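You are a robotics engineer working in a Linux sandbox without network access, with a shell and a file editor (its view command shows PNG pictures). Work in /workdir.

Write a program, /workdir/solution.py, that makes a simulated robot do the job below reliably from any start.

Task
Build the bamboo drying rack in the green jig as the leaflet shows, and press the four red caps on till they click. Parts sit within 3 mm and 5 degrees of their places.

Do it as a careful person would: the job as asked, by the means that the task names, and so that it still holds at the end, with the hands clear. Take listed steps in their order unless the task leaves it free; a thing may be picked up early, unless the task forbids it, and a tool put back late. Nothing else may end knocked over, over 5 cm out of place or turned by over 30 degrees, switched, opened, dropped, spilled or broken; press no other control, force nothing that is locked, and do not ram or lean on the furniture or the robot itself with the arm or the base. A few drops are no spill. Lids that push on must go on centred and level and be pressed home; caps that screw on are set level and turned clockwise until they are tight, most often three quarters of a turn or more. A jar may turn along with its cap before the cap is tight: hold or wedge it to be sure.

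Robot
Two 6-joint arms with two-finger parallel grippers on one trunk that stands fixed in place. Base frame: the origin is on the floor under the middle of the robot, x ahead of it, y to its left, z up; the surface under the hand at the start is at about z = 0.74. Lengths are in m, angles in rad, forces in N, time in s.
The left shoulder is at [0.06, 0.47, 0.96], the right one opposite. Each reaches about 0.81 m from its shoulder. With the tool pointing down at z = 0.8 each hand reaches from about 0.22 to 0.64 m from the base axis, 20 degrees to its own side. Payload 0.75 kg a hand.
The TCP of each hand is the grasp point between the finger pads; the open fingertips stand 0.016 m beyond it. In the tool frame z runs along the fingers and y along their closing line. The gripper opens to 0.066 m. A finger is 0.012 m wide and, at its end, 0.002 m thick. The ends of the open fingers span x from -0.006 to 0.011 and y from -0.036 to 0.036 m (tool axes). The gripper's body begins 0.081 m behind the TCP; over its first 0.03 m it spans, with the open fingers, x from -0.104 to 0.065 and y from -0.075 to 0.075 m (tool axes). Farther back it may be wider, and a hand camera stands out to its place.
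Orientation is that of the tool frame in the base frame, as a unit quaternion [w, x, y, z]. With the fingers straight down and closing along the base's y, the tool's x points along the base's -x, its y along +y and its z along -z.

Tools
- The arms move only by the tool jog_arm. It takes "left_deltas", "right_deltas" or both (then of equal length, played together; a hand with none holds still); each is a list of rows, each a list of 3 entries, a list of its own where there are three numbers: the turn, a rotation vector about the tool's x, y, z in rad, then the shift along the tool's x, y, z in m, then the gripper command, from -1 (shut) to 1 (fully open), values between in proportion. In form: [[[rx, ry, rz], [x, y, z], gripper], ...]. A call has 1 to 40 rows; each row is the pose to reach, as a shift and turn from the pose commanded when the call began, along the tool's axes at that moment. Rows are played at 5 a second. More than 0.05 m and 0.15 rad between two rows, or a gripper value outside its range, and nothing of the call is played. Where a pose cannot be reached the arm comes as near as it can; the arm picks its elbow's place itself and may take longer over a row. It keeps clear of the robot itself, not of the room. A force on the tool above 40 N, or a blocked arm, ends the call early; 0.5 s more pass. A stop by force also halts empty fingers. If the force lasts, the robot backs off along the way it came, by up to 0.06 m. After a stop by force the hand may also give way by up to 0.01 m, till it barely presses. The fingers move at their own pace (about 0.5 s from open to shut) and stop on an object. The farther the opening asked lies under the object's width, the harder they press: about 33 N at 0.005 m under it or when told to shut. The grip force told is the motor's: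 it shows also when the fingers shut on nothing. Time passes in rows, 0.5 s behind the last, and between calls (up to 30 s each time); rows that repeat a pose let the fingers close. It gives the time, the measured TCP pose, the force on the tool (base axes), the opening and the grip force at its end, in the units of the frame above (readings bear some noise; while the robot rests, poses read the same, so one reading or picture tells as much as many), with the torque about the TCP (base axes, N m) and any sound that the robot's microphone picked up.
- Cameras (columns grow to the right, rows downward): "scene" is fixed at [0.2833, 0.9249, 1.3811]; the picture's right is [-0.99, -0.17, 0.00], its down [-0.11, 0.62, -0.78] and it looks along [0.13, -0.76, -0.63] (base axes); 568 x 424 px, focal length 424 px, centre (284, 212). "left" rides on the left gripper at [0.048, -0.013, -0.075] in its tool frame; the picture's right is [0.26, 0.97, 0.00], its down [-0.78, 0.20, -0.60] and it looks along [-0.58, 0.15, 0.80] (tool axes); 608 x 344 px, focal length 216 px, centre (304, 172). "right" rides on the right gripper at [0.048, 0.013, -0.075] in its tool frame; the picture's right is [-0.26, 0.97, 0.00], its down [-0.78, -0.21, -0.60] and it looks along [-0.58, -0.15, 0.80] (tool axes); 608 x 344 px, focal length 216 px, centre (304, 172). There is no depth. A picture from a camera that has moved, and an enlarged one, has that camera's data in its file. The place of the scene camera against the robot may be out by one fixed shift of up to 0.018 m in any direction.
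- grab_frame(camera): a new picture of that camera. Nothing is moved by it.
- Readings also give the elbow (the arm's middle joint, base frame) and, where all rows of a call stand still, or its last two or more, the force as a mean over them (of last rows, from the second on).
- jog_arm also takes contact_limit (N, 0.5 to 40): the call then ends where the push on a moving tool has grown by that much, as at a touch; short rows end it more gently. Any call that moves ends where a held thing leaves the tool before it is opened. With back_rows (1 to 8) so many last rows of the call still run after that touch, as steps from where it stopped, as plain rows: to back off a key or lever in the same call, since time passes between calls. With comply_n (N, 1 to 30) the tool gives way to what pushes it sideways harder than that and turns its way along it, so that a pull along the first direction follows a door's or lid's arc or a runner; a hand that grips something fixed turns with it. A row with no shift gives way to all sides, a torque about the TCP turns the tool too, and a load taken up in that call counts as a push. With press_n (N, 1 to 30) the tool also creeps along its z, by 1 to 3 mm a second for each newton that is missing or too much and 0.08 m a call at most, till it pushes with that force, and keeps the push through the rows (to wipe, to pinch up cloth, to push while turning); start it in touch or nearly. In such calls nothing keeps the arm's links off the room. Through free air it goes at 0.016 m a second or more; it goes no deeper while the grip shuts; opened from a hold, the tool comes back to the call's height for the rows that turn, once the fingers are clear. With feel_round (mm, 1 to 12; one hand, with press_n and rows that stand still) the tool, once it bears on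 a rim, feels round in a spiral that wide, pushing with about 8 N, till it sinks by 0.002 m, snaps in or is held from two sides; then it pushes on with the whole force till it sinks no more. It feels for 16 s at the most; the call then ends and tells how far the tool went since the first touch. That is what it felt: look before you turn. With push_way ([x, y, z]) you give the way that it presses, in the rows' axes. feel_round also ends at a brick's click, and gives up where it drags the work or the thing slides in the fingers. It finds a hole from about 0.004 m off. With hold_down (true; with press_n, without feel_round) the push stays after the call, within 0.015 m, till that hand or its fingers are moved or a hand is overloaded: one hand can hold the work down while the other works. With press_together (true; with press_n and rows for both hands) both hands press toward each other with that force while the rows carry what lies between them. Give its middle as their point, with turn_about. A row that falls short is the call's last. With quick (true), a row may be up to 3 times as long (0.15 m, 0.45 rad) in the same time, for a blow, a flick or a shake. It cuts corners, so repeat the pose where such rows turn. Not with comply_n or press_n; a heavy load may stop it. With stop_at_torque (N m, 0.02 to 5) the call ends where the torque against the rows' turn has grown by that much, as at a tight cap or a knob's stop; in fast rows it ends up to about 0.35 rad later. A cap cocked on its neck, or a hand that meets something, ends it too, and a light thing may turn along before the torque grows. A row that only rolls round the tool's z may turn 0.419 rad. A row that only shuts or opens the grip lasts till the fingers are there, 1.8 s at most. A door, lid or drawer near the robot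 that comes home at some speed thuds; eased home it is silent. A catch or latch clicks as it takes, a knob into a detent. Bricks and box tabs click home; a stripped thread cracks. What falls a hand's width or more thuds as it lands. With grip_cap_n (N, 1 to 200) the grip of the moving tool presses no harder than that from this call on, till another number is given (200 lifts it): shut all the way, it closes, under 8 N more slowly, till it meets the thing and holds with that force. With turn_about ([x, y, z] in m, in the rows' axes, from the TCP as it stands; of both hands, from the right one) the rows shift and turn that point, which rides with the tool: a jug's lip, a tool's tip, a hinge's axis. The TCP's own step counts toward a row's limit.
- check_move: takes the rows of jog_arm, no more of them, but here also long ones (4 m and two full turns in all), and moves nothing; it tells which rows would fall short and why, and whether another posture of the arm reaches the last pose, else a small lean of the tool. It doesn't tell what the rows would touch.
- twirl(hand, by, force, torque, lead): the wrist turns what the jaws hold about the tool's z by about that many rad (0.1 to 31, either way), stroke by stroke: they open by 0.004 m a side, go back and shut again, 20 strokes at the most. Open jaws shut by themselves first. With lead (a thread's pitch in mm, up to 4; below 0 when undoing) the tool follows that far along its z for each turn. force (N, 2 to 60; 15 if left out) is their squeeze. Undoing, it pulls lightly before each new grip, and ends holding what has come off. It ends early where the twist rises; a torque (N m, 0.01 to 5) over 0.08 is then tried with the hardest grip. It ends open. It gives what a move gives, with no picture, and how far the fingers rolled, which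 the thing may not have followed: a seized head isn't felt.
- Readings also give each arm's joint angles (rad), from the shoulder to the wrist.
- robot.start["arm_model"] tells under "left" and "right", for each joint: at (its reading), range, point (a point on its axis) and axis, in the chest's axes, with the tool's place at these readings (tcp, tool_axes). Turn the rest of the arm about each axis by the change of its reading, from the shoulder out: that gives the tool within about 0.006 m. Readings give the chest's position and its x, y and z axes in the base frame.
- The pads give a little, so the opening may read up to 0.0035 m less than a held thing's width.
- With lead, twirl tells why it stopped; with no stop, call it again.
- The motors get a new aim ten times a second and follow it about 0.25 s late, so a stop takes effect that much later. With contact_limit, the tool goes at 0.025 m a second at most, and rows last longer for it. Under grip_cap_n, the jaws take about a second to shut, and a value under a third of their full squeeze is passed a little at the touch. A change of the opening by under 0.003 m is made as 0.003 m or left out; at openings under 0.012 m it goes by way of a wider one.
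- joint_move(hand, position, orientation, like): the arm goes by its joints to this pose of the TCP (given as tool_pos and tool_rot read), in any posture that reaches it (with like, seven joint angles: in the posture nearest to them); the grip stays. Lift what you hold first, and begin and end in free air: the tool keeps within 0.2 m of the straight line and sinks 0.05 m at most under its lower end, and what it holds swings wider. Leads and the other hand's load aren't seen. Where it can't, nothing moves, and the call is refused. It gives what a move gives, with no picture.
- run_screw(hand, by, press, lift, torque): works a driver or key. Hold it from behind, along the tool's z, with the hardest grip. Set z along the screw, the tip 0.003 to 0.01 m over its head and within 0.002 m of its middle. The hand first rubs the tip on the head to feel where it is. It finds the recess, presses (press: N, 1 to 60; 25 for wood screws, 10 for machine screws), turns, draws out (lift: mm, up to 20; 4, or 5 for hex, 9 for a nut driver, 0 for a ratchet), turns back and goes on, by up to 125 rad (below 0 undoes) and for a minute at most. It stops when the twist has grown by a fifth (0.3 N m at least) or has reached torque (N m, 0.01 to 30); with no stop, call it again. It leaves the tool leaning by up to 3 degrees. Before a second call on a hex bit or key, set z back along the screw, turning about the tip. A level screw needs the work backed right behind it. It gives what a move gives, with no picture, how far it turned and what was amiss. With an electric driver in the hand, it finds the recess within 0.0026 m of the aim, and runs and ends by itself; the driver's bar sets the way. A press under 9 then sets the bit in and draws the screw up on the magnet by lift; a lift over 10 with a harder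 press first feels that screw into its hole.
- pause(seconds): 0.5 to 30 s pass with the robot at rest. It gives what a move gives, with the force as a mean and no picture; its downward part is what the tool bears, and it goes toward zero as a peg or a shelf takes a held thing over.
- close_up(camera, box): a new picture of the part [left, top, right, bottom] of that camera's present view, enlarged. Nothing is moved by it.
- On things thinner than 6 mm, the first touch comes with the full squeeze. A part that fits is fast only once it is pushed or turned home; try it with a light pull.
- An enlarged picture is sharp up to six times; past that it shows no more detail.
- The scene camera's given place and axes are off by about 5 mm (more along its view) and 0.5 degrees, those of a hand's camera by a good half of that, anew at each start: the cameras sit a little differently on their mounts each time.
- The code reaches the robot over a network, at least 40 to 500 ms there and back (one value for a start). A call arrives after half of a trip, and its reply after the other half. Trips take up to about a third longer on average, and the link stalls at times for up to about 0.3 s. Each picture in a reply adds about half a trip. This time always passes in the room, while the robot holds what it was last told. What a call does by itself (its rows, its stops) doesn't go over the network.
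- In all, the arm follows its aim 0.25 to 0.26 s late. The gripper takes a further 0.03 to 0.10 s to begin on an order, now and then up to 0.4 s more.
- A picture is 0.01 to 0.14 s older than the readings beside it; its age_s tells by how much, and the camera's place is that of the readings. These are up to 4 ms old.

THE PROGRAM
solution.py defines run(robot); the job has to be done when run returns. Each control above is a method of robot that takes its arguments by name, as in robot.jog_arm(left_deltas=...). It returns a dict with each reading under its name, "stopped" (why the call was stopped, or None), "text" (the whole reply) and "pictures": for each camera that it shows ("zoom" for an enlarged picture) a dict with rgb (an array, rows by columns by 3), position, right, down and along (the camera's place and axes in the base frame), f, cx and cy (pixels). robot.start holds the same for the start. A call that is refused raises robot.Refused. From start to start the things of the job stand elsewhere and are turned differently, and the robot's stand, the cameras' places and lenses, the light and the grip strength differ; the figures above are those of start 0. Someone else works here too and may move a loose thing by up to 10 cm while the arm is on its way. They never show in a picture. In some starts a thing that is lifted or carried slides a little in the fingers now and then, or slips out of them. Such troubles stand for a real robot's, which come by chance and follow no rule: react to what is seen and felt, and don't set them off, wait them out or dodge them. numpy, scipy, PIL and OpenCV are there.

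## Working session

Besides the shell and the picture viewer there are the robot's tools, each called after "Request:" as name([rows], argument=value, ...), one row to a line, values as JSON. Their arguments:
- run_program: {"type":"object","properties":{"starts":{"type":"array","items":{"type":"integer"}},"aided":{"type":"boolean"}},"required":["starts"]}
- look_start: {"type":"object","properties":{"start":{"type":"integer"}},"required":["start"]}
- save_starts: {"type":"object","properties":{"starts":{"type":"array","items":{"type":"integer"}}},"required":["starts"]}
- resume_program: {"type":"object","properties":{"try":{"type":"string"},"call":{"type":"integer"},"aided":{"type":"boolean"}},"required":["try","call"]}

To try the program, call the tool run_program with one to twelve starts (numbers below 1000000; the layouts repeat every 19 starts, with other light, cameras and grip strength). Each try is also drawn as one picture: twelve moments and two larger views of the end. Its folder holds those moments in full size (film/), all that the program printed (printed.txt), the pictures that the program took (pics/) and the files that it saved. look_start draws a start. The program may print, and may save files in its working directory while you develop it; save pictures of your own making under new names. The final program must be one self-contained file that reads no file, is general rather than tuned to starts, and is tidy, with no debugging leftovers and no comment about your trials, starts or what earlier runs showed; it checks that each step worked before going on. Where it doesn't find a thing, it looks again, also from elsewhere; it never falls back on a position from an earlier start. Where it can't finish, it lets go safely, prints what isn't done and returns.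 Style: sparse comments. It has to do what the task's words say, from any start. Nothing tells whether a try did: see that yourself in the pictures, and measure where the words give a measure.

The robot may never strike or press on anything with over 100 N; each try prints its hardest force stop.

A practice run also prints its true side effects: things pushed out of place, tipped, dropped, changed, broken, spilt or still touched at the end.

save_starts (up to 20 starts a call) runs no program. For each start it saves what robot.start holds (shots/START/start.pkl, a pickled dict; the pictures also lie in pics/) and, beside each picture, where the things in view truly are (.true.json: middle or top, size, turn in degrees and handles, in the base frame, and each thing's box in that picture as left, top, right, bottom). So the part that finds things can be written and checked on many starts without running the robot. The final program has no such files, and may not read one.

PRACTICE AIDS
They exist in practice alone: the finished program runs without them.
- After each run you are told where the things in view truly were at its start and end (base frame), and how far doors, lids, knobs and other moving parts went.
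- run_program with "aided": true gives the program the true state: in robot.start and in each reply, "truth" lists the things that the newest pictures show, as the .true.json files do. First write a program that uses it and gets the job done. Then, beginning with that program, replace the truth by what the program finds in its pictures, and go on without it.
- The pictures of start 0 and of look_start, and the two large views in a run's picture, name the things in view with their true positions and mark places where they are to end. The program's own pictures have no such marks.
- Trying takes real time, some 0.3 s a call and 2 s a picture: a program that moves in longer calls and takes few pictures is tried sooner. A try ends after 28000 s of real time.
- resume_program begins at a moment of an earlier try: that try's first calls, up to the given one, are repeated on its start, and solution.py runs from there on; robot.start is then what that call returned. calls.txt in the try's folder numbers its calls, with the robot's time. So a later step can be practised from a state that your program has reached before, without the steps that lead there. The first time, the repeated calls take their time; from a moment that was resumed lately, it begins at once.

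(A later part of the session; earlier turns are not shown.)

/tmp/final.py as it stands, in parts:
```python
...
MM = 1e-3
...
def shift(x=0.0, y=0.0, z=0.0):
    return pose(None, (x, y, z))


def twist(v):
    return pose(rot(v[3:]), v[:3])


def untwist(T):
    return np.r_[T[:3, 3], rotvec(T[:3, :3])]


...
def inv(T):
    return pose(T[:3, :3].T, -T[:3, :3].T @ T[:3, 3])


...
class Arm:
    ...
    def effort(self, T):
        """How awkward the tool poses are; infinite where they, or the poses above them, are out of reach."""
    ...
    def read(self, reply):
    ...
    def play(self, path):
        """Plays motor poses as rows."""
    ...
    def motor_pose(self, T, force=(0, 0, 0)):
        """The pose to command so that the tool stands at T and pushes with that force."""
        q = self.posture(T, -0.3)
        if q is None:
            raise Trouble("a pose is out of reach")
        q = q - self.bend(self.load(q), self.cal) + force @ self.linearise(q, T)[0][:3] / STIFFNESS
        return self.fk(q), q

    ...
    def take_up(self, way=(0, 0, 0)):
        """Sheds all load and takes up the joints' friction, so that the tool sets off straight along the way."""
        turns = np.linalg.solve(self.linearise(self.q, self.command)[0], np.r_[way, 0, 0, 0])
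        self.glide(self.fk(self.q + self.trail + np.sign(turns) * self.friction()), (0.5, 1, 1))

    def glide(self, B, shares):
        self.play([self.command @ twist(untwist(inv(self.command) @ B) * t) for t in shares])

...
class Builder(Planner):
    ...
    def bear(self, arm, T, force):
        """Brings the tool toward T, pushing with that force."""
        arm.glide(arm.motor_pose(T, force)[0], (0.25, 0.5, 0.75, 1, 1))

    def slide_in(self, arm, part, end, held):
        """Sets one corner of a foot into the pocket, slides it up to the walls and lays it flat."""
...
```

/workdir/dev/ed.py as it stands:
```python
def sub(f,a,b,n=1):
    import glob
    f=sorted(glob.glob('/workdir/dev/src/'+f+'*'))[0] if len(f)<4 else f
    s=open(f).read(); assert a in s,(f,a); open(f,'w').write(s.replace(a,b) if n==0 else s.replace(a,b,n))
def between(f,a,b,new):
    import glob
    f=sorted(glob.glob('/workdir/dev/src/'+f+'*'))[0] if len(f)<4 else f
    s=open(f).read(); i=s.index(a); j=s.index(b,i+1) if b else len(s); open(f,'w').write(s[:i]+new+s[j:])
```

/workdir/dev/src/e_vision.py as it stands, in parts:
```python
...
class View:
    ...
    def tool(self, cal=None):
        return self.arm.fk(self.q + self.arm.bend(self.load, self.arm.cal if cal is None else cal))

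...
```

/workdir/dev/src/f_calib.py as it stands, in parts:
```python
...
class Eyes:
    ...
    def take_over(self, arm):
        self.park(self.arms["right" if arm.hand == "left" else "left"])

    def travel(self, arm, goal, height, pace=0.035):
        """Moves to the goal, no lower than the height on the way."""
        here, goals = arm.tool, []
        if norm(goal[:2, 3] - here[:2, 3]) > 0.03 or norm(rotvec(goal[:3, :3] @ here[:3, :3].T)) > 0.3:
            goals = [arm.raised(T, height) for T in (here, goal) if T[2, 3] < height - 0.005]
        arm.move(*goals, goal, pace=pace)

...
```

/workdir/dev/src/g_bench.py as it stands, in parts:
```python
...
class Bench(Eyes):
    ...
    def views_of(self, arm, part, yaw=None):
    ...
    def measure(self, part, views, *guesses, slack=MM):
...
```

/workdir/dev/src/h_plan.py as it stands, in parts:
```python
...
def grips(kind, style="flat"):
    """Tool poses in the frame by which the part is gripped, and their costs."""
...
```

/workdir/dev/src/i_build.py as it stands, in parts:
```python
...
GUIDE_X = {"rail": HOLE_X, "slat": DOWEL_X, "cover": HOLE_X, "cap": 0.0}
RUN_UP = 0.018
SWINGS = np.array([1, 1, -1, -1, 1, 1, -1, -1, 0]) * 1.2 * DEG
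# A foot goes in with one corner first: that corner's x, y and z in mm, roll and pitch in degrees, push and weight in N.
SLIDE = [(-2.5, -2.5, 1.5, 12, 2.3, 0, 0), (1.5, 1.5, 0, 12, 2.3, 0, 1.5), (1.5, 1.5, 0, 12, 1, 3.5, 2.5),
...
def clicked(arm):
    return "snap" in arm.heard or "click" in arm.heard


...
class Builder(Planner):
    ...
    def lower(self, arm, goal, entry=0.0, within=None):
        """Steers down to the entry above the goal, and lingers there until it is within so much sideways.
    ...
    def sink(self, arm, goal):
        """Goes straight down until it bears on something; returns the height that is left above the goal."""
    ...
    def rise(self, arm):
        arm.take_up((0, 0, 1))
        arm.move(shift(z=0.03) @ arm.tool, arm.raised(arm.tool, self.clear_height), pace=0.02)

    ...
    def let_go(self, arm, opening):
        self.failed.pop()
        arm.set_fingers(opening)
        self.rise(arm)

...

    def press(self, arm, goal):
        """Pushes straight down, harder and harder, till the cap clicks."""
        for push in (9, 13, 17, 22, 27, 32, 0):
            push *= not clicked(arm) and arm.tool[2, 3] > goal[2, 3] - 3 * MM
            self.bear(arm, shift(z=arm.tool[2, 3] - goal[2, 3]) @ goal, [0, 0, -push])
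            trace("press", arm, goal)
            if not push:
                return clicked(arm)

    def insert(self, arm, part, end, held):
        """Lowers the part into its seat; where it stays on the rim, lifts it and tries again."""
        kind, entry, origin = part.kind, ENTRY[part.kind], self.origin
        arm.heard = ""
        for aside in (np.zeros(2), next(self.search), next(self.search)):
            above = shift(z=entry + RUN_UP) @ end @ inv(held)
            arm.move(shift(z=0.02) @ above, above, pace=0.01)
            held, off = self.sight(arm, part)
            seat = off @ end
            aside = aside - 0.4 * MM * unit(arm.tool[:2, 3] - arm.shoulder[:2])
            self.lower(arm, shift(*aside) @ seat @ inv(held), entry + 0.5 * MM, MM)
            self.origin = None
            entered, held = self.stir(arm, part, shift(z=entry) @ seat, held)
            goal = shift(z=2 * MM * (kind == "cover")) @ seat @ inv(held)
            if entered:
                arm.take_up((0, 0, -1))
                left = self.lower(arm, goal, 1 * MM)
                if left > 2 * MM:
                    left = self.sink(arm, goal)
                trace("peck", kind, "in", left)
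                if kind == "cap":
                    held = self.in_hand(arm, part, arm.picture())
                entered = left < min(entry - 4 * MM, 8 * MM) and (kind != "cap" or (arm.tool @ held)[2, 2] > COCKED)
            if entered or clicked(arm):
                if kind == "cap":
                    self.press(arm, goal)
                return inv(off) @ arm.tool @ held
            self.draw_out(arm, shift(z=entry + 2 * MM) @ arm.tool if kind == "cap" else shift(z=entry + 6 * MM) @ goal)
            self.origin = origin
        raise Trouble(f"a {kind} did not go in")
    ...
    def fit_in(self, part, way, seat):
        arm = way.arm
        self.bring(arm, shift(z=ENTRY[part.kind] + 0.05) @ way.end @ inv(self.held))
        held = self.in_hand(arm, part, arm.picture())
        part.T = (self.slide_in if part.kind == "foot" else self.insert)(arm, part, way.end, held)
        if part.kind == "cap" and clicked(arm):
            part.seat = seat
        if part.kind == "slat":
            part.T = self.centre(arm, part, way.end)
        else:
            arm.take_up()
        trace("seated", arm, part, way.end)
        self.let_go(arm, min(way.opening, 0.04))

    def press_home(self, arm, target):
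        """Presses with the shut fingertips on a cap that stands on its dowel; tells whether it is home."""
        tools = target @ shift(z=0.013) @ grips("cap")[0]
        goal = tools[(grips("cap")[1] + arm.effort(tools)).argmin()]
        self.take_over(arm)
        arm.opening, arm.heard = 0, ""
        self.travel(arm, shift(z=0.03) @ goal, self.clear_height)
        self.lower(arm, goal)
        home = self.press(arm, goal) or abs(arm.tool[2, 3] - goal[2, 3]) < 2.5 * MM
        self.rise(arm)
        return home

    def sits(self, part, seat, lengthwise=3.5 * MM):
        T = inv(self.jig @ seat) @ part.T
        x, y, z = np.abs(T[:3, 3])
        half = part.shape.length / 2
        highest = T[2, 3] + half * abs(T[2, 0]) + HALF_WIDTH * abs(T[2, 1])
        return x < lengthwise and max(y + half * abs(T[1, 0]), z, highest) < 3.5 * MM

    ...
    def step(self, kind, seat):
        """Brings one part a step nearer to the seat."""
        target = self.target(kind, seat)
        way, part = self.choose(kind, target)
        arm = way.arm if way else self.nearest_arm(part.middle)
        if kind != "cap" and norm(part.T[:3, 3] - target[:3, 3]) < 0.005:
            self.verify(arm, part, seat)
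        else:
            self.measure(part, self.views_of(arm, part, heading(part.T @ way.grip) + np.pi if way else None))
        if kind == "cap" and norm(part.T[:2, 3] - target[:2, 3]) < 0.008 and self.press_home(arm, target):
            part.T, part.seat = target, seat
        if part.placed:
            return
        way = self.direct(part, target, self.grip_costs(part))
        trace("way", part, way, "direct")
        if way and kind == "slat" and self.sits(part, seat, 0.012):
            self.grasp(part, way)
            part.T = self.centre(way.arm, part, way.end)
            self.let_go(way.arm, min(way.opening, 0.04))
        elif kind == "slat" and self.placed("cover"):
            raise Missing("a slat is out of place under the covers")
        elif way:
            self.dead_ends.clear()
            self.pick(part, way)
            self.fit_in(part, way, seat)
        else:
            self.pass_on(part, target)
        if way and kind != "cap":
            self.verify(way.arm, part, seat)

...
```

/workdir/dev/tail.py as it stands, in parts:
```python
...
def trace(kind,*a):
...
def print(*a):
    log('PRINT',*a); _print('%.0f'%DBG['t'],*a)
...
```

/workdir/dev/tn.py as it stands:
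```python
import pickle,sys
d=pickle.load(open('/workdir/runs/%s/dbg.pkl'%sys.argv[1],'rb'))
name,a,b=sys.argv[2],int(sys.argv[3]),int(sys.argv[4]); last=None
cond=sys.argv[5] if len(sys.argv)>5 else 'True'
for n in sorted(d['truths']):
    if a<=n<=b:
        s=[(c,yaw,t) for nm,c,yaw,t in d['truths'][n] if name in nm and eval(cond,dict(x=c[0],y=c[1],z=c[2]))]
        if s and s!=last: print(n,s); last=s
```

```bash
cd /workdir; awk '{n=substr($2,2)+0; if (n>=1030 && n<=1047 || n>=1120 && n<=1137|| n>=1215 && n<=1335) print}' runs/045_start98/log.txt | grep -v "OFF\|cap turned\|  cap fit" | cut -c1-170 | grep -v "lower" ; python dev/tn.py 045_start98 "dowel cap" 1160 1240 | cut -c1-250 | head -30
```

```text
1533.3 #1030 PECK cap stirred left -1.7
1535.7 #1031 PECK cap stirred left -2.5
1538.2 #1032 PECK cap stirred left -3.0
1540.6 #1033 PECK cap stirred left -5.8
1540.6 #1034 in_hand fit 746 [-0.3  0.7  0.4] mm [ 0.4 -0.1 -0. ] deg share 0.97 n 31
1540.6 #1035 PECK cap high end left -5.5
1545.4 #1040 PECK cap in left 1.6
1545.4 #1041 in_hand fit 749 [-0.2  0.6  0.4] mm [ 0.6 -0.1 -0. ] deg share 0.94 n 29
1547.3 #1043   press [0.2 1.2 1.4] lag 11.9 F [ 2.3 -1.1 10.3] gap 17.7 
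1549.0 #1044 TEXT None ["left joints allow a turn about the tool's z of: [2.967, -2.967]", 'heard: snap']
1549.0 #1044   press [0.8 1.3 0.6] lag 16.6 F [ 7.9 -4.8 10.6] gap 17.7 heard: snap
1550.6 #1045   press [0.8 1.  0.8] lag 0.1 F [ 1.6 -0.2  2.8] gap 17.7 heard: snap
1551.9 #1046 seated cap [1.4 0.5 0.7] yaw -0.0 roll 0.3 pitch 0.5 lag -4.3
1652.3 #1123 PECK cap stirred left -2.2
1654.7 #1124 PECK cap stirred left -3.8
1654.7 #1125 in_hand fit 768 [-0.1  0.4 -0.2] mm [-0. -0. -0.] deg share 1.00 n 23
1654.7 #1126 PECK cap high end left -4.1
1660.4 #1132 PECK cap in left 1.0
1660.4 #1133 in_hand fit 771 [-0.1  0.5 -0. ] mm [ 0.2 -0.1  0. ] deg share 1.00 n 27
1662.4 #1135 TEXT None ["left joints allow a turn about the tool's z of: [2.793, -3.142]", 'heard: snap']
1662.4 #1135   press [0.9 1.5 0.1] lag 6.6 F [ 2.8 -2.7  3.5] gap 17.7 heard: snap
1664.0 #1136   press [1.1 1.  0.1] lag 0.0 F [ 2.5 -1.6 -0.7] gap 17.7 heard: snap
1665.2 #1137 seated cap [ 0.5 -1.5  0.4] yaw 0.1 roll -0.3 pitch 0.1 lag -2.0
1761.6 #1215   press [-0.1 -3.1  2.4] lag 37.0 F [ 5.9  5.6 18.4] gap 0.0 
1763.2 #1216   press [-0.4 -3.6  2.4] lag 47.6 F [ 5.5  4.3 22.9] gap 0.0 
1764.8 #1217   press [-0.9 -4.7  2.3] lag 57.7 F [ 3.5  2.8 26.3] gap 0.0 
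1766.5 #1218   press [-0.8 -4.7  2.1] lag 67.6 F [13.2 12.9 34. ] gap 0.0 
1768.0 #1219   press [-0.1 -0.6  2.6] lag 0.6 F [-7.5 -7.9  2.3] gap 0.0 
1770.5 #1221 WAY direct cap [490.1  -2.2 793.5] yaw 29.1 roll 0.2 pitch -0.9 left cost 2.8 lean 30 at [ 1.3  4.8 21.9] open 0.044 -> [488.8  -2.5 794. ] yaw 60.3 roll 0.0
1781.0 #1224 pregrasp fit 791 [ 0.6 -2.1  0.1] mm [-0.3 -0.1  0. ] deg share 1.00 shown 0.00 colour 0.96
1786.3 #1231 pregrasp fit 792 [-0.1 -0.6  0.3] mm [-0.3 -0.1  0. ] deg share 1.00 shown 0.00 colour 0.97
1787.8 #1232 picked cap gap 18.0
1792.3 #1236 in_hand fit 793 [-1.1  0.4  0.5] mm [ 0.4 -0.3  0. ] deg share 0.88 n 30
1792.3 #1236    try 1 fit 794 [0.2 0.6 0.2] mm [ 0.4 -8.5  0. ] deg share 0.94 n 31
1794.9 #1239 in_hand fit 797 [0.3 0.4 0.2] mm [ 0.5 -0.  -0. ] deg share 0.97 n 29
1794.9 #1240 anchor [0.1 1.1 0.8] mm [-0.1 -0.  -0. ] deg
1801.3 #1245 PECK cap stirred left -4.5
1801.3 #1246 in_hand fit 801 [-0.5  0.3  0.2] mm [ 0.4 -0.1 -0. ] deg share 0.93 n 28
1801.3 #1247 PECK cap high end left -4.1
1806.1 #1252 PECK cap in left 4.9
1806.1 #1253 in_hand fit 804 [-0.5  0.3  0.2] mm [ 0.2 -0.  -0. ] deg share 0.97 n 28
1808.1 #1255   press [2.1 1.  5.1] lag 19.7 F [-1.2  1.4 12.2] gap 18.0 
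1809.7 #1256   press [1.8 1.6 5.1] lag 28.1 F [ 6.3 -7.3 16.3] gap 18.0 
1811.3 #1257   press [2.  2.1 5. ] lag 36.3 F [ 4.7 -3.7 20. ] gap 18.0 
1813.0 #1258   press [1.3 3.7 4.7] lag 46.5 F [ 9.2 -7.9 23.6] gap 18.0 
1814.5 #1259   press [-0.5  5.7  0.1] lag 52.3 F [ 4.3 -3.7 26.3] gap 17.1 
1816.2 #1260   press [-0.6  5.8 -0.2] lag 66.4 F [ 6.6 -6.6 34.3] gap 16.8 
1817.8 #1261   press [0.6 3.7 0.2] lag 0.5 F [-11.   11.8   5.8] gap 16.8 
1819.2 #1262 seated cap [3.9 2.  0.3] yaw -0.2 roll 0.7 pitch 0.9 lag -10.2
1838.0 #1270 confirm cap fit 807 [496.6   1.1 798.5] yaw 49.6 roll 0.2 pitch 0.9 share 0.88 shown 1.00 colour 0.96
1838.0 #1270   hollow 140 139
1838.0 #1270   hollow 127 126
1838.0 #1270 WAY direct cap [496.6   1.1 798.5] yaw 49.6 roll 0.2 pitch 0.9 left cost 3.1 lean 30 at [ 2.5  4.3 21.9] open 0.044 -> [488.8  -2.5 794. ] yaw 75.3 roll 0.0 
1849.0 #1273 pregrasp fit 814 [-0.9 -2.6  0.8] mm [0. 0. 0.] deg share 0.98 shown 0.00 colour 0.96
1855.9 #1282 pregrasp fit 815 [-0.3 -1.1  1.7] mm [-0.6  0.   0. ] deg share 0.95 shown 0.00 colour 0.97
1857.5 #1283 picked cap gap 18.0
1861.7 #1287 in_hand fit 816 [-0.8  0.1  1.4] mm [ 0.2 -0.3  0. ] deg share 0.86 n 24
1861.7 #1287    try 1 fit 817 [0.8 0.5 1.1] mm [ 0.3 -9.7  0. ] deg share 1.00 n 27
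1864.4 #1290 in_hand fit 820 [0.  0.1 0.1] mm [-0.2 -0.1 -0. ] deg share 1.00 n 23
1864.4 #1291 anchor [ 0.7 -0.  -2.3] mm [ 0.  0. -0.] deg
1871.1 #1296 PECK cap stirred left -5.6
1871.1 #1297 in_hand fit 824 [-0.6  0.3  0.2] mm [ 0.  -0.1 -0. ] deg share 0.96 n 27
1871.1 #1298 PECK cap high end left -5.4
1877.6 #1305 PECK cap in left 3.4
1877.6 #1306 in_hand fit 827 [-0.3  0.4  0.1] mm [ 0.1 -0.1 -0. ] deg share 1.00 n 27
1879.6 #1308   press [1.2 0.2 3.3] lag 19.2 F [-1.4  2.  11.3] gap 18.0 
1881.2 #1309   press [1.1 0.6 3.3] lag 27.9 F [ 1.4 -2.1 16.7] gap 18.0 
1882.8 #1310   press [0.7 1.4 3. ] lag 35.9 F [ 0.8  0.  21. ] gap 18.0 
1884.6 #1311   press [0.  2.4 2.3] lag 45.6 F [ 4.2 -3.9 19.4] gap 18.0 
1886.2 #1312   press [-0.7  2.7  1.7] lag 55.8 F [ 4.  -3.8 26.8] gap 17.7 
1887.8 #1313   press [-1.   2.8  1.5] lag 66.1 F [ 11.7 -11.7  34.7] gap 17.4 
1889.4 #1314   press [-1.   1.6  1.8] lag 0.4 F [-8.5 10.7  5.4] gap 17.4 
1890.7 #1315 TEXT None ["left joints allow a turn about the tool's z of: [3.142, -2.793]", 'heard: pop']
1890.7 #1315 seated cap [1.6 1.7 1.8] yaw 0.6 roll 0.7 pitch 0.7 lag -7.0
1909.3 #1323 confirm cap fit 830 [487.9  -1.7 796.6] yaw 76.6 roll -0.0 pitch 0.7 share 0.95 shown 1.00 colour 0.95
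1909.3 #1323   hollow 122 126
1909.3 #1323   hollow 136 136
1921.2 #1331 TEXT None ["right joints allow a turn about the tool's z of: [2.967, -3.142]", 'heard: snap']
1921.2 #1331   press [ 0.3 -2.9  2.9] lag 18.6 F [-1.7 -1.7  9.6] gap 0.0 heard: snap
1922.8 #1332   press [ 1.3 -0.7  3.9] lag 1.0 F [-1.1 -0.6  1.8] gap 0.0 heard: snap
1160 [([0.526, -0.326, 0.837], -179.0, 2), ([0.327, -0.367, 0.749], -70.0, 0), ([0.484, 0.238, 0.803], 178.0, 0), ([0.334, 0.237, 0.803], 164.0, 0)]
1161 [([0.483, -0.008, 0.865], -166.0, 1), ([0.327, -0.367, 0.749], -70.0, 0), ([0.484, 0.238, 0.803], 178.0, 0), ([0.334, 0.237, 0.803], 164.0, 0)]
1164 [([0.486, -0.007, 0.836], -167.0, 1), ([0.327, -0.367, 0.749], -70.0, 0), ([0.484, 0.238, 0.803], 178.0, 0), ([0.334, 0.237, 0.803], 164.0, 0)]
1167 [([0.487, -0.008, 0.83], -167.0, 1), ([0.327, -0.367, 0.749], -70.0, 0), ([0.484, 0.238, 0.803], 178.0, 0), ([0.334, 0.237, 0.803], 164.0, 0)]
1168 [([0.486, -0.009, 0.826], -167.0, 1), ([0.327, -0.367, 0.749], -70.0, 0), ([0.484, 0.238, 0.803], 178.0, 0), ([0.334, 0.237, 0.803], 164.0, 0)]
1169 [([0.486, -0.009, 0.821], -167.0, 1), ([0.327, -0.367, 0.749], -70.0, 0), ([0.484, 0.238, 0.803], 178.0, 0), ([0.334, 0.237, 0.803], 164.0, 0)]
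1170 [([0.484, -0.009, 0.816], -167.0, 1), ([0.327, -0.367, 0.749], -70.0, 0), ([0.484, 0.238, 0.803], 178.0, 0), ([0.334, 0.237, 0.803], 164.0, 0)]
1171 [([0.485, -0.008, 0.817], -167.0, 1), ([0.327, -0.367, 0.749], -70.0, 0), ([0.484, 0.238, 0.803], 178.0, 0), ([0.334, 0.237, 0.803], 164.0, 0)]
1172 [([0.486, -0.007, 0.816], -167.0, 1), ([0.327, -0.367, 0.749], -70.0, 0), ([0.484, 0.238, 0.803], 178.0, 0), ([0.334, 0.237, 0.803], 164.0, 0)]
1173 [([0.484, -0.008, 0.81], -167.0, 1), ([0.327, -0.367, 0.749], -70.0, 0), ([0.484, 0.238, 0.803], 178.0, 0), ([0.334, 0.237, 0.803], 164.0, 0)]
1176 [([0.485, -0.008, 0.81], -167.0, 1), ([0.327, -0.367, 0.749], -70.0, 0), ([0.484, 0.238, 0.803], 178.0, 0), ([0.334, 0.237, 0.803], 164.0, 0)]
1177 [([0.485, -0.008, 0.808], -167.0, 1), ([0.327, -0.367, 0.749], -70.0, 0), ([0.484, 0.238, 0.803], 178.0, 0), ([0.334, 0.237, 0.803], 164.0, 0)]
1178 [([0.485, -0.008, 0.807], -167.0, 1), ([0.327, -0.367, 0.749], -70.0, 0), ([0.484, 0.238, 0.803], 178.0, 0), ([0.334, 0.237, 0.803], 164.0, 0)]
1179 [([0.485, -0.007, 0.805], -167.0, 1), ([0.327, -0.367, 0.749], -70.0, 0), ([0.484, 0.238, 0.803], 178.0, 0), ([0.334, 0.237, 0.803], 164.0, 0)]
1180 [([0.485, -0.008, 0.804], -167.0, 1), ([0.327, -0.367, 0.749], -70.0, 0), ([0.484, 0.238, 0.803], 178.0, 0), ([0.334, 0.237, 0.803], 164.0, 0)]
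1181 [([0.485, -0.007, 0.804], -167.0, 1), ([0.327, -0.367, 0.749], -70.0, 0), ([0.484, 0.238, 0.803], 178.0, 0), ([0.334, 0.237, 0.803], 164.0, 0)]
1183 [([0.485, -0.006, 0.804], -166.0, 1), ([0.327, -0.367, 0.749], -70.0, 0), ([0.484, 0.238, 0.803], 178.0, 0), ([0.334, 0.237, 0.803], 164.0, 0)]
1184 [([0.486, -0.006, 0.804], -166.0, 1), ([0.327, -0.367, 0.749], -70.0, 0), ([0.484, 0.238, 0.803], 178.0, 0), ([0.334, 0.237, 0.803], 164.0, 0)]
1187 [([0.485, -0.007, 0.803], -166.0, 0), ([0.327, -0.367, 0.749], -70.0, 0), ([0.484, 0.238, 0.803], 178.0, 0), ([0.334, 0.237, 0.803], 164.0, 0)]
1188 [([0.485, -0.008, 0.803], -166.0, 0), ([0.327, -0.367, 0.749], -70.0, 0), ([0.484, 0.238, 0.803], 178.0, 0), ([0.334, 0.237, 0.803], 164.0, 0)]
1189 [([0.484, -0.008, 0.803], -166.0, 1), ([0.327, -0.367, 0.749], -70.0, 0), ([0.484, 0.237, 0.803], 178.0, 0), ([0.334, 0.237, 0.803], 164.0, 0)]
1190 [([0.484, -0.009, 0.803], -166.0, 1), ([0.327, -0.367, 0.749], -70.0, 0), ([0.484, 0.237, 0.803], 178.0, 0), ([0.334, 0.237, 0.803], 164.0, 0)]
1191 [([0.484, -0.009, 0.803], -164.0, 2), ([0.327, -0.367, 0.749], -70.0, 0), ([0.484, 0.237, 0.803], 178.0, 0), ([0.334, 0.237, 0.803], 164.0, 0)]
1193 [([0.486, -0.007, 0.803], -163.0, 0), ([0.327, -0.367, 0.749], -70.0, 0), ([0.484, 0.237, 0.803], 178.0, 0), ([0.334, 0.237, 0.803], 164.0, 0)]
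1211 [([0.486, -0.006, 0.803], -163.0, 0), ([0.327, -0.367, 0.749], -70.0, 0), ([0.484, 0.237, 0.803], 178.0, 0), ([0.334, 0.237, 0.803], 164.0, 0)]
1213 [([0.486, -0.008, 0.803], -163.0, 1), ([0.327, -0.367, 0.749], -70.0, 0), ([0.484, 0.237, 0.803], 178.0, 0), ([0.334, 0.237, 0.803], 164.0, 0)]
1214 [([0.485, -0.009, 0.803], -163.0, 2), ([0.327, -0.367, 0.749], -70.0, 0), ([0.484, 0.237, 0.803], 178.0, 0), ([0.334, 0.237, 0.803], 164.0, 0)]
1216 [([0.484, -0.009, 0.803], -163.0, 2), ([0.327, -0.367, 0.749], -70.0, 0), ([0.484, 0.237, 0.803], 178.0, 0), ([0.334, 0.237, 0.803], 164.0, 0)]
1217 [([0.484, -0.009, 0.803], -163.0, 2), ([0.327, -0.367, 0.749], -70.0, 0), ([0.484, 0.237, 0.803], 178.0, 0), ([0.334, 0.236, 0.803], 164.0, 0)]
1218 [([0.484, -0.009, 0.803], -163.0, 2), ([0.327, -0.367, 0.749], -70.0, 0), ([0.484, 0.237, 0.803], 178.0, 0), ([0.334, 0.237, 0.803], 164.0, 0)]
```

```bash
cd /workdir; cp solution.py /tmp/solution_045.py; cat > solution.py <<'EOF'
def run(robot):
    def brief(r):
        return [l for l in r["text"].splitlines() if not l.startswith(("left_", "right_", "chest"))]
    print(brief(robot.start))
    print(brief(robot.close_up(camera="right", box=[200, 100, 400, 250])))
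    print(brief(robot.pause(seconds=0.5)))
EOF
```

```text
(no output)
```

Request:
resume_program(try="045_start98", call=1185)

```text
start 98: the program ran to its end; ended at 1720 s after 2 calls; force stops 0; side effects: sr cap0 is still touched; picture: runs/046_start98/film.png
truly, at the start (base frame, m): dowelled foot middle [0.596, 0.17, 0.767], turned 180.0 degrees; notched rail middle [0.474, 0.316, 0.748], turned -7.0 degrees; green cover strip middle [0.436, 0.432, 0.756], turned 4.0 degrees; dowelled foot middle [0.61, -0.051, 0.767], turned 34.0 degrees; notched rail middle [0.405, 0.377, 0.748], turned 1.0 degrees; green cover strip middle [0.404, 0.532, 0.744], turned 0.0 degrees; bamboo slat middle [0.397, -0.097, 0.756], turned 2.0 degrees; bamboo slat middle [0.405, -0.146, 0.756], turned 0.0 degrees; bamboo slat middle [0.429, -0.201, 0.756], turned -5.0 degrees; bamboo slat middle [0.392, -0.266, 0.756], turned -1.0 degrees; bamboo slat middle [0.405, -0.308, 0.756], turned 0.0 degrees; dowel cap middle [0.533, -0.328, 0.749], turned -180.0 degrees; dowel cap middle [0.327, -0.367, 0.749], turned -70.0 degrees; dowel cap middle [0.571, -0.195, 0.749], turned 135.0 degrees; dowel cap middle [0.427, -0.351, 0.749], turned 98.0 degrees; red cracker pack middle [0.36, -0.425, 0.75], turned -2.0 degrees
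truly, at the end (base frame, m): dowelled foot middle [0.411, -0.006, 0.779], turned -90.0 degrees; notched rail middle [0.485, 0.116, 0.778], turned -90.0 degrees; green cover strip middle [0.484, 0.115, 0.79], turned -90.0 degrees; dowelled foot middle [0.409, 0.237, 0.779], turned 90.0 degrees; notched rail middle [0.336, 0.115, 0.778], turned -90.0 degrees; green cover strip middle [0.335, 0.116, 0.79], turned -90.0 degrees; bamboo slat middle [0.411, 0.199, 0.782], turned 0.0 degrees; bamboo slat middle [0.411, 0.158, 0.782], turned 0.0 degrees; bamboo slat middle [0.411, 0.116, 0.782], turned 0.0 degrees; bamboo slat middle [0.41, 0.073, 0.782], turned -180.0 degrees; bamboo slat middle [0.41, 0.031, 0.782], turned 1.0 degrees; dowel cap middle [0.486, -0.006, 0.803], turned -166.0 degrees; dowel cap middle [0.327, -0.367, 0.749], turned -70.0 degrees; dowel cap middle [0.484, 0.238, 0.803], turned 178.0 degrees; dowel cap middle [0.334, 0.237, 0.803], turned 164.0 degrees; rack leaflet middle [0.815, 0.153, 0.873], turned -95.0 degrees
['taken']
['2.29 times; it has an f, cx and cy of its own']
['t: 1719.6', 'heard: snap']
```

```bash
cd /workdir; cat > solution.py <<'EOF'
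import time
def run(robot):
    def brief(r):
        return [l for l in r["text"].splitlines() if not l.startswith(("left_", "right_", "chest"))]
    time.sleep(2)
    print(brief(robot.close_up(camera="right", box=[200, 100, 400, 250])))
    print(brief(robot.jog_arm(right_deltas=[[[0,0,0],[0,0,0],-1]])))
    print(brief(robot.pause(seconds=0.5)))
EOF
```

```text
(no output)
```

Request:
resume_program(try="045_start98", call=1185)

```text
start 98: the program ran to its end; ended at 1722 s after 3 calls; force stops 0; side effects: sr cap0 is still touched; picture: runs/047_start98/film.png
truly, at the start (base frame, m): dowelled foot middle [0.596, 0.17, 0.767], turned 180.0 degrees; notched rail middle [0.474, 0.316, 0.748], turned -7.0 degrees; green cover strip middle [0.436, 0.432, 0.756], turned 4.0 degrees; dowelled foot middle [0.61, -0.051, 0.767], turned 34.0 degrees; notched rail middle [0.405, 0.377, 0.748], turned 1.0 degrees; green cover strip middle [0.404, 0.532, 0.744], turned 0.0 degrees; bamboo slat middle [0.397, -0.097, 0.756], turned 2.0 degrees; bamboo slat middle [0.405, -0.146, 0.756], turned 0.0 degrees; bamboo slat middle [0.429, -0.201, 0.756], turned -5.0 degrees; bamboo slat middle [0.392, -0.266, 0.756], turned -1.0 degrees; bamboo slat middle [0.405, -0.308, 0.756], turned 0.0 degrees; dowel cap middle [0.533, -0.328, 0.749], turned -180.0 degrees; dowel cap middle [0.327, -0.367, 0.749], turned -70.0 degrees; dowel cap middle [0.571, -0.195, 0.749], turned 135.0 degrees; dowel cap middle [0.427, -0.351, 0.749], turned 98.0 degrees; red cracker pack middle [0.36, -0.425, 0.75], turned -2.0 degrees
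truly, at the end (base frame, m): dowelled foot middle [0.411, -0.006, 0.779], turned -90.0 degrees; notched rail middle [0.485, 0.116, 0.778], turned -90.0 degrees; green cover strip middle [0.485, 0.115, 0.79], turned -90.0 degrees; dowelled foot middle [0.409, 0.237, 0.779], turned 90.0 degrees; notched rail middle [0.336, 0.115, 0.778], turned -90.0 degrees; green cover strip middle [0.335, 0.116, 0.79], turned -90.0 degrees; bamboo slat middle [0.411, 0.199, 0.782], turned 0.0 degrees; bamboo slat middle [0.411, 0.158, 0.782], turned 0.0 degrees; bamboo slat middle [0.411, 0.116, 0.782], turned 0.0 degrees; bamboo slat middle [0.41, 0.073, 0.782], turned -180.0 degrees; bamboo slat middle [0.41, 0.032, 0.782], turned 1.0 degrees; dowel cap middle [0.486, -0.006, 0.803], turned -166.0 degrees; dowel cap middle [0.327, -0.367, 0.749], turned -70.0 degrees; dowel cap middle [0.484, 0.238, 0.803], turned 178.0 degrees; dowel cap middle [0.334, 0.237, 0.803], turned 164.0 degrees; rack leaflet middle [0.815, 0.153, 0.873], turned -95.0 degrees
['2.29 times; it has an f, cx and cy of its own']
['t: 1721.3', "right joints allow a turn about the tool's z of: [2.967, -3.142]"]
['t: 1722.4']
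```

```bash
cd /workdir; cp /tmp/solution_045.py solution.py; cat dev/src/f_calib.py | sed -n 1,75p; grep -n "moved\|pregrasp" runs/045_start98/log.txt | cut -c1-170 | grep -B2 -A1 "been moved"
```

```text
# ---------------------------------------------------------------- looking

FREE_SPREAD = np.r_[[0.03] * 3, [0.1] * 3]
ON_PLATE = np.array([(x, y, 0) for x in np.linspace(-0.09, 0.09, 15) for y in np.linspace(-0.09, 0.09, 15)])
AROUND_PLATE = np.array([(x, y, -PLATE_HEIGHT) for x in np.linspace(-0.14, 0.16, 31) for y in np.linspace(-0.2, 0.2, 41)
                         if abs(x) > 0.125 or abs(y) > 0.165])


def tool_turn(yaw, lean):
    """Fingers down, leaning toward the heading yaw; the hand's camera looks that way too."""
    return rz(yaw) @ ry(-lean) @ DOWN


class Eyes:
    """Finds the jig, calibrates both arms on it and chooses where to look from."""

    def __init__(self, robot):
        self.robot = robot
        self.arms = {hand: Arm(robot, hand) for hand in HANDS}
        self.table = 0.74
        self.jig = None
        self.sightings = []

    def nearest_arm(self, point):
        return min(self.arms.values(), key=lambda arm: norm(arm.shoulder - point))

    def park(self, arm):
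        spot = arm.shoulder + [0.24, arm.side * 0.02, 0.1]
        if norm(arm.tool[:3, 3] - spot) > 0.04:
            self.travel(arm, pose(DOWN, spot), self.table + 0.16)

    def take_over(self, arm):
        self.park(self.arms["right" if arm.hand == "left" else "left"])

    def travel(self, arm, goal, height, pace=0.035):
        """Moves to the goal, no lower than the height on the way."""
        here, goals = arm.tool, []
        if norm(goal[:2, 3] - here[:2, 3]) > 0.03 or norm(rotvec(goal[:3, :3] @ here[:3, :3].T)) > 0.3:
            goals = [arm.raised(T, height) for T in (here, goal) if T[2, 3] < height - 0.005]
        arm.move(*goals, goal, pace=pace)

    def viewpoint(self, arm, target, yaw, lean, distance, sight):
        """The tool pose from which the camera sees the target in that direction, or None."""
        R = tool_turn(yaw, lean)
        T = pose(R, target - R @ (unit(np.array(sight)) * distance + arm.mount[:3, 3]))
        if T[2, 3] < self.table + 0.11 or not 0.2 < T[0, 3] < self.jig[0, 3] + 0.16 or arm.side * T[1, 3] < -0.12:
            return None
        return T if arm.posture(T) is not None and arm.stretch(T) < arm.span - 0.02 else None

    def frame(self, arm, points, margin=14):
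        """A picture enlarged on the points."""
        first = self.robot.start["pictures"][arm.hand]
        size = np.array(first["rgb"].shape[1::-1])
        X = apply(inv(arm.tool @ arm.lens()), points)
        X = X[X[:, 2] > 0.02]
        if not len(X):
            return arm.picture()
        uv = first["f"] * X[:, :2] / X[:, 2:] + [first["cx"], first["cy"]]
        lo, hi = np.clip(uv.min(0) - margin, 0, size), np.clip(uv.max(0) + margin, 0, size)
        share = max(((hi - lo) / size).max(), 0.2)
        if share > 0.9:
            return arm.picture()
        lo = np.clip((lo + hi - share * size) / 2, 0, size * (1 - share))
        return arm.picture(np.r_[lo, lo + share * size])

    def spot_jig(self, view):
        """How well and where the view shows the plate, whatever its colour cast."""
        found = []
        for view.tint in TINTS:
            chart = Chart((0.0, -0.9), (1.0, 1.8), self.table + PLATE_HEIGHT, 0.008)
            chart.add(view)
            score, turned = chart.rectangles(chart.evidence(PLATE), 0.23, 0.31, 0.03, np.arange(-90, 90, 3) * DEG)
            at = np.unravel_index(score.argmax(), score.shape)
            found.append((score[at], pose(rz(turned[at]), chart.points[at])))
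639:1132.4 #775 pregrasp fit 570 [-0.2  0.1  0.2] mm [ 0.2 -0.   0. ] deg share 0.98 shown 0.00 colour 0.98
669:1188.3 #813 pregrasp fit 585 [0. 0. 0.] mm [0. 0. 0.] deg share 0.00 shown 0.41 colour 0.51
671:1188.3 #813 PRINT Trouble: a cover has been moved.
694:1284.2 #860 pregrasp fit 644 [-0.  -0.2  0.2] mm [ 0. -0.  0.] deg share 0.88 shown 0.00 colour 0.99
707:1293.0 #871 pregrasp fit 667 [ 0.  -0.1 -0.1] mm [-0.  -0.1  0. ] deg share 0.83 shown 0.00 colour 0.99
709:1293.0 #871 PRINT Trouble: a cover has been moved.
732:1388.4 #918 pregrasp fit 715 [-0.2  0.   0.3] mm [0.4 0.1 0. ] deg share 0.99 shown 0.00 colour 0.99
```

```bash
cd /workdir; sed -n '660,672p;690,735p' runs/045_start98/log.txt | cut -c1-190; python dev/tn.py 045_start98 "green cover strip" 780 930 | cut -c1-150 | head -12; grep -n "def slid_along" -A22 dev/src/*.py
```

```text
1159.2 #797   lower [-0.1 -2.6 -6.4] [0.1, -0.28, -0.06] lag 2.3 free 3.0 F [-5.2  3.8  2.6]
1160.0 #798   lower [-0.1 -2.5 -1.9] [-0.07, -0.56, -0.07] lag -0.4 free 3.0 F [-7.3  4.8  0.1]
1160.8 #799   lower [-0.2 -0.7 -1. ] [-0.14, -0.11, -0.15] lag 0.6 free 3.0 F [-4.6  3.   1.6]
1160.8 #799 PECK cover in left 1.0
1162.0 #800 seated cover [-0.7  0.2  2.9] yaw 0.2 roll -0.1 pitch -0.1 lag -4.9
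1174.3 #807 confirm cover fit 578 [487.9 118.7 786.2] yaw -89.7 roll 0.0 pitch 0.0 share 0.96 shown 1.00 colour 0.92
1174.3 #807 VERIFY cover True [-0.2  0.7  0.1] yaw -179.9 roll -0.0 pitch 0.0
1183.9 #811 confirm cover fit 584 [404.5 535.9 739.9] yaw 0.3 roll 0.0 pitch -0.0 share 0.99 shown 1.00 colour 0.99
1183.9 #811 WAY direct cover [404.5 535.9 739.9] yaw 0.3 roll 0.0 pitch -0.0 left cost 0.0 lean 0 at [-21.   0.  17.] open 0.044 -> [338.2 118.5 786. ] yaw -89.6 roll 0.0 pitch 0.0
1188.3 #813 pregrasp fit 585 [0. 0. 0.] mm [0. 0. 0.] deg share 0.00 shown 0.41 colour 0.51
1188.3 #813 slid 0.00/0 > 0.11/14 @-82 fit 602
1188.3 #813 PRINT Trouble: a cover has been moved.
1211.1 #822 confirm cover fit 616 [487.9 118.7 786.4] yaw -89.6 roll 0.4 pitch 0.0 share 0.95 shown 0.95 colour 0.99
1267.0 #854   hollow 154 155
1267.0 #854 SURVEY {'foot': 0, 'rail': 0, 'slat': 0, 'cover': 1, 'cap': 4}
1279.4 #858 confirm cover fit 641 [409.6 549.3 740.6] yaw 0.4 roll 2.1 pitch -0.0 share 0.75 shown 1.00 colour 0.89
1279.4 #858 WAY direct cover [409.6 549.3 740.6] yaw 0.4 roll 2.1 pitch -0.0 left cost 1.6 lean 5 at [-43.    0.   17.5] open 0.044 -> [338.2 118.7 786. ] yaw -89.7 roll 0.0 pitch 0.0
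1284.2 #860 pregrasp fit 644 [-0.  -0.2  0.2] mm [ 0. -0.  0.] deg share 0.88 shown 0.00 colour 0.99
1284.2 #860 slid 0.88/154 > 0.99/189 @22 fit 646
1284.2 #860   lower [ -5.4   0.  -36.3] [0.09, 0.44, 0.33] lag 2.3 free 4.5 F [ 1.1 -0.5  3. ]
1285.7 #861   lower [ -2.2  -0.  -31. ] [0.09, 0.46, 0.31] lag 3.0 free 4.5 F [2. 0. 3.]
1286.5 #862   lower [ -0.5   0.4 -24.4] [0.15, 0.23, -0.1] lag 2.4 free 4.5 F [1.5 0.9 2.9]
1287.3 #863   lower [ -0.1   0.2 -18.3] [0.09, 0.22, -0.12] lag 2.3 free 4.5 F [1.6 1.4 3.2]
1288.1 #864   lower [  1.7   0.7 -11.9] [0.26, -0.34, -0.22] lag 1.8 free 4.5 F [-1.  -0.9  2.7]
1289.0 #865   lower [ 1.3  0.4 -8. ] [0.16, -0.29, -0.23] lag 1.8 free 4.5 F [-0.3 -0.2  3.4]
1289.7 #866   lower [ 1.6  0.3 -4.8] [0.15, -0.38, -0.24] lag 1.3 free 4.5 F [-2.1  0.4  2.7]
1290.5 #867   lower [ 0.7 -0.2 -4.1] [-0.37, -0.15, 0.19] lag 2.2 free 4.5 F [-1.9 -0.5  3.2]
1291.3 #868   lower [-0.4 -0.  -2.1] [0.03, 0.26, 0.33] lag 1.6 free 4.5 F [-0.5  0.   2.5]
1292.2 #869   lower [-0.5 -0.4 -1.5] [-0.09, 0.29, -0.37] lag 2.6 free 4.5 F [-0.6  0.6  2.4]
1293.0 #870   lower [0.  1.1 0.6] [0.03, 0.03, 0.3] lag 1.9 free 4.5 F [ 0.2 -0.2  4.3]
1293.0 #871 pregrasp fit 667 [ 0.  -0.1 -0.1] mm [-0.  -0.1  0. ] deg share 0.83 shown 0.00 colour 0.99
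1293.0 #871 slid 0.83/160 > 1.00/208 @22 fit 669
1293.0 #871 PRINT Trouble: a cover has been moved.
1316.1 #880 confirm cover fit 698 [487.9 118.7 786.4] yaw -89.6 roll 0.3 pitch 0.0 share 0.95 shown 0.97 colour 0.97
1316.1 #880 VERIFY cover True [-0.2  0.7  0.1] yaw -179.9 roll 0.0 pitch -0.0
1372.1 #912 confirm cover fit 700 [339.7 118.6 796.2] yaw 89.3 roll -0.0 pitch -0.0 share 0.14 shown 0.90 colour 0.00
1372.1 #912 confirm cover fit 707 [431.8 549.2 739.8] yaw 0.4 roll 0.1 pitch -0.0 share 0.98 shown 1.00 colour 0.98
1372.1 #912 confirm cap fit 708 [ 432.  -346.1  742.3] yaw 45.4 roll -0.0 pitch 0.0 share 0.92 shown 1.00 colour 0.97
1372.1 #912   hollow 255 255
1372.1 #912   hollow 255 255
1372.1 #912   hollow 112 113
1372.1 #912 confirm cap fit 710 [ 576.1 -190.2  742. ] yaw -0.6 roll 0.0 pitch -0.0 share 0.96 shown 1.00 colour 0.96
1372.1 #912   hollow 132 133
1372.1 #912   hollow 207 204
1372.1 #912   hollow 217 213
1372.1 #912 confirm cap fit 711 [ 537.6 -323.1  742.8] yaw 3.4 roll 0.0 pitch -0.0 share 0.97 shown 1.00 colour 0.95
1372.1 #912   hollow 236 235
1372.1 #912   hollow 218 218
1372.1 #912   hollow 108 109
1372.1 #912 confirm cap fit 712 [ 332.3 -362.6  740. ] yaw 6.0 roll -0.0 pitch -0.0 share 0.90 shown 1.00 colour 0.95
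1372.1 #912   hollow 201 204
1372.1 #912   hollow 194 194
1372.1 #912 SURVEY {'foot': 0, 'rail': 0, 'slat': 0, 'cover': 1, 'cap': 4}
1384.0 #916 confirm cover fit 714 [431.5 549.4 740. ] yaw 0.4 roll 0.1 pitch -0.0 share 0.99 shown 1.00 colour 0.98
1384.0 #916 WAY direct cover [431.5 549.4 740. ] yaw 0.4 roll 0.1 pitch -0.0 left cost 0.3 lean 5 at [-20.    0.   17.5] open 0.044 -> [338.2 118.7 786. ] yaw -89.8 roll 0.0 pitch 0.0
1388.4 #918 pregrasp fit 715 [-0.2  0.   0.3] mm [0.4 0.1 0. ] deg share 0.99 shown 0.00 colour 0.99
1388.4 #918   lower [ -3.2   1.3 -37.6] [0.16, 0.79, 0.23] lag 3.6 free 4.1 F [2.5 1.4 2.8]
1389.4 #919   lower [ -1.2   1.6 -30.2] [0.26, 0.2, 0.07] lag 2.2 free 4.1 F [-0.9 -0.2  1. ]
1390.2 #920   lower [ -0.6   0.6 -24.9] [-0.01, -0.07, -0.02] lag 2.9 free 4.1 F [ 2.1 -0.4  3.2]
780 [([0.481, 0.115, 0.858], -90.0, 1), ([0.404, 0.532, 0.744], 0.0, 0)]
781 [([0.484, 0.114, 0.831], -90.0, 1), ([0.404, 0.532, 0.744], 0.0, 0)]
783 [([0.483, 0.114, 0.826], -90.0, 1), ([0.404, 0.532, 0.744], 0.0, 0)]
784 [([0.483, 0.114, 0.82], -90.0, 1), ([0.404, 0.532, 0.744], 0.0, 0)]
785 [([0.483, 0.115, 0.816], -90.0, 1), ([0.404, 0.532, 0.744], 0.0, 0)]
786 [([0.482, 0.115, 0.813], -90.0, 1), ([0.404, 0.532, 0.744], 0.0, 0)]
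787 [([0.482, 0.115, 0.812], -90.0, 1), ([0.404, 0.532, 0.744], 0.0, 0)]
788 [([0.483, 0.113, 0.812], -90.0, 0), ([0.404, 0.532, 0.744], 0.0, 0)]
789 [([0.483, 0.113, 0.811], -90.0, 0), ([0.404, 0.532, 0.744], 0.0, 0)]
790 [([0.482, 0.114, 0.811], -90.0, 0), ([0.404, 0.532, 0.744], 0.0, 0)]
791 [([0.483, 0.114, 0.811], -90.0, 0), ([0.404, 0.532, 0.744], 0.0, 0)]
792 [([0.483, 0.117, 0.806], -90.0, 1), ([0.404, 0.532, 0.744], 0.0, 0)]
dev/src/e_world.py:163:def slid_along(view, shape, fit, others):
dev/src/e_world.py-164-    """A fit somewhere else along the shape's own length that suits the view much better, or else the given one."""
dev/src/e_world.py-165-    if fit.share > 0.88:
dev/src/e_world.py-166-        return fit
dev/src/e_world.py-167-    spread = as_it_lies(np.array([0.005, 0.0025, 0.001, 0.02, 0.005, 0.01]), fit.T)
dev/src/e_world.py-168-    slid = [Fit(shape, fit.T @ shift(sign * x), [view], spread, others, (5, 2, 1.5))
dev/src/e_world.py-169-            for x in np.arange(0.02, 0.105, 0.008) for sign in (-1, 1)]
dev/src/e_world.py-170-    trace("slid", fit, slid)
dev/src/e_world.py-171-    better = [other for other in slid if other.share > fit.share + 0.12 and other.support > fit.support]
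dev/src/e_world.py-172-    return max(better, key=lambda other: other.share, default=fit)
dev/src/e_world.py-173-
dev/src/e_world.py-174-
dev/src/e_world.py-175-def candidates(chart, kind, table):
dev/src/e_world.py-176-    shape = SHAPES[kind]
dev/src/e_world.py-177-    evidence = chart.evidence(shape.material)
dev/src/e_world.py-178-    if kind == "cap":
dev/src/e_world.py-179-        score, turned = chart.rectangles(evidence, 0.017, 0.017, 0.022, [0])
dev/src/e_world.py-180-    else:
dev/src/e_world.py-181-        score, turned = chart.rectangles(evidence, shape.length, 0.02, 0.014, np.arange(-90, 90, 3) * DEG)
dev/src/e_world.py-182-    for _ in range(COUNTS[kind] + 4):
dev/src/e_world.py-183-        at = np.unravel_index(score.argmax(), score.shape)
dev/src/e_world.py-184-        if score[at] < (0.76 if kind == "cap" else 0.3):
dev/src/e_world.py-185-            break
```

```bash
cd /workdir; cp -r dev/src dev/src_045; python - <<'EOF'
exec(open('dev/ed.py').read())
sub('i_','''    return "snap" in arm.heard or "click" in arm.heard
''','''    return max(arm.heard.rfind("snap"), arm.heard.rfind("click")) > arm.heard.rfind("pop")
''')
between('i_','    def press(self, arm, goal):','    def insert(self','''    def press(self, arm, goal):
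        """Pushes straight down, harder and harder, till the cap clicks.

        Each push begins and ends in one call, since nothing is heard between calls."""
        for push in (9, 13, 17, 22, 27, 32):
            if clicked(arm) or arm.tool[2, 3] < goal[2, 3] - 3 * MM:
                break
            T = shift(z=arm.tool[2, 3] - goal[2, 3]) @ goal
            rest, pushed = (arm.motor_pose(T, [0, 0, -force])[0] for force in (2, push))
            arm.play([rest @ twist(untwist(inv(rest) @ pushed) * t) for t in PUSH])
            trace("press", arm, goal)

''')
sub('i_','''RUN_UP = 0.018
''','''RUN_UP = 0.018
PUSH = (0, 0.25, 0.5, 0.75, 1, 1, 1, 1, 1, 0.67, 0.33, 0, 0)
''')
sub('i_','''                if left > 2 * MM:
                    left = self.sink(arm, goal)
                trace("peck", kind, "in", left)
                if kind == "cap":
                    held =''','''                if left > (4 if kind == "cap" else 2) * MM:
                    left = self.sink(arm, goal)
                trace("peck", kind, "in", left)
                if kind == "cap":
                    arm.take_up()
                    held =''')
sub('i_','''        if part.kind == "cap" and clicked(arm):
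            part.seat = seat
        if part.kind == "slat":''','''        if part.kind == "slat":''')
sub('i_','''        trace("seated", arm, part, way.end)
        self.let_go(arm, min(way.opening, 0.04))
''','''        trace("seated", arm, part, way.end)
        self.let_go(arm, min(way.opening, 0.04))
        if part.kind == "cap" and clicked(arm):
            part.seat = seat
''')
between('i_','    def press_home(self, arm, target):','    def sits(self','''    def press_home(self, arm, part, target):
        """Presses with the shut fingertips on a cap that stands on its dowel; tells whether it is home."""
        tools = target @ shift(z=0.013) @ grips("cap")[0]
        goal = tools[(grips("cap")[1] + arm.effort(tools)).argmin()]
        self.take_over(arm)
        arm.opening, arm.heard = 0, ""
        self.travel(arm, shift(z=0.03) @ goal, self.clear_height)
        self.lower(arm, goal)
        self.press(arm, goal)
        self.rise(arm)
        if not clicked(arm):
            self.measure(part, self.views_of(arm, part))
        return clicked(arm) or norm((part.T - target)[:3, 3]) < 4 * MM

''')
sub('i_','self.press_home(arm, target):','self.press_home(arm, part, target):')
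EOF
cat dev/build.sh; dev/build.sh; grep -n "def bear" -A4 dev/src/i_build.py; grep -n "self.bear" dev/src/*.py; python -c "import ast;ast.parse(open('solution.py').read())"; cat dev/ev.sh
```

```text
#!/bin/sh
cd /workdir && cat dev/src/*.py dev/tail.py > solution.py && sed -i "s/^LIMIT=2500/LIMIT=${1:-2500}/" solution.py && python -m py_compile solution.py
292:    def bear(self, arm, T, force):
293-        """Brings the tool toward T, pushing with that force."""
294-        arm.glide(arm.motor_pose(T, force)[0], (0.25, 0.5, 0.75, 1, 1))
295-
296-    def slide_in(self, arm, part, end, held):
dev/src/g_bench.py:14:        self.bearers = {}
dev/src/g_bench.py:139:            self.bearers.setdefault(kind, [T for T in level if T[2, 3] > self.table + 0.008])
dev/src/h_plan.py:168:            stops = [T for S in on_teeth * (part.kind == "slat") + self.bearers[part.kind]
dev/src/i_build.py:307:            self.bear(arm, T, push * toward - [0, 0, weight])
#!/bin/sh
# unusual events of runs
for r in "$@"; do echo "== $r"; /workdir/dev/lg.sh $r 0 9000 | grep -E "PRINT|VERIFY .* False|LOOSE (10|5)|TEXT stopped|SURVEY|press .*gap 0.0 $" | sed "s/SURVEY {.*'foot': \(.\), 'rail': \(.\), 'slat': \(.\), 'cover': \(.\), 'cap': \(.\)}/SURVEY \1\2\3\4\5/; s/the commanded.*//; s/ roll.*pitch.*//; s/ mm .* deg//" | cut -c1-100 | awk '{printf "%s | ", $0} END{print ""}'
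awk '/ anchor /{a++} /PECK .* stirred/{n++} /PECK .* in left/{printf "%s%d ", substr($4,1,2), n; n=0} END{print ""}' /workdir/runs/$r/log.txt; done
```

```bash
cd /workdir; python - <<'EOF'
exec(open('dev/ed.py').read())
between('i_','    def bear(self, arm, T, force):','    def slide_in(self','')
sub('i_','''            self.bear(arm, T, push * toward - [0, 0, weight])
''','''            arm.glide(arm.motor_pose(T, push * toward - [0, 0, weight])[0], (0.25, 0.5, 0.75, 1, 1))
''')
EOF
dev/build.sh; python dev/final.py /tmp/final.py
```

```text
once: ['run'] [] []
2198 lines
```

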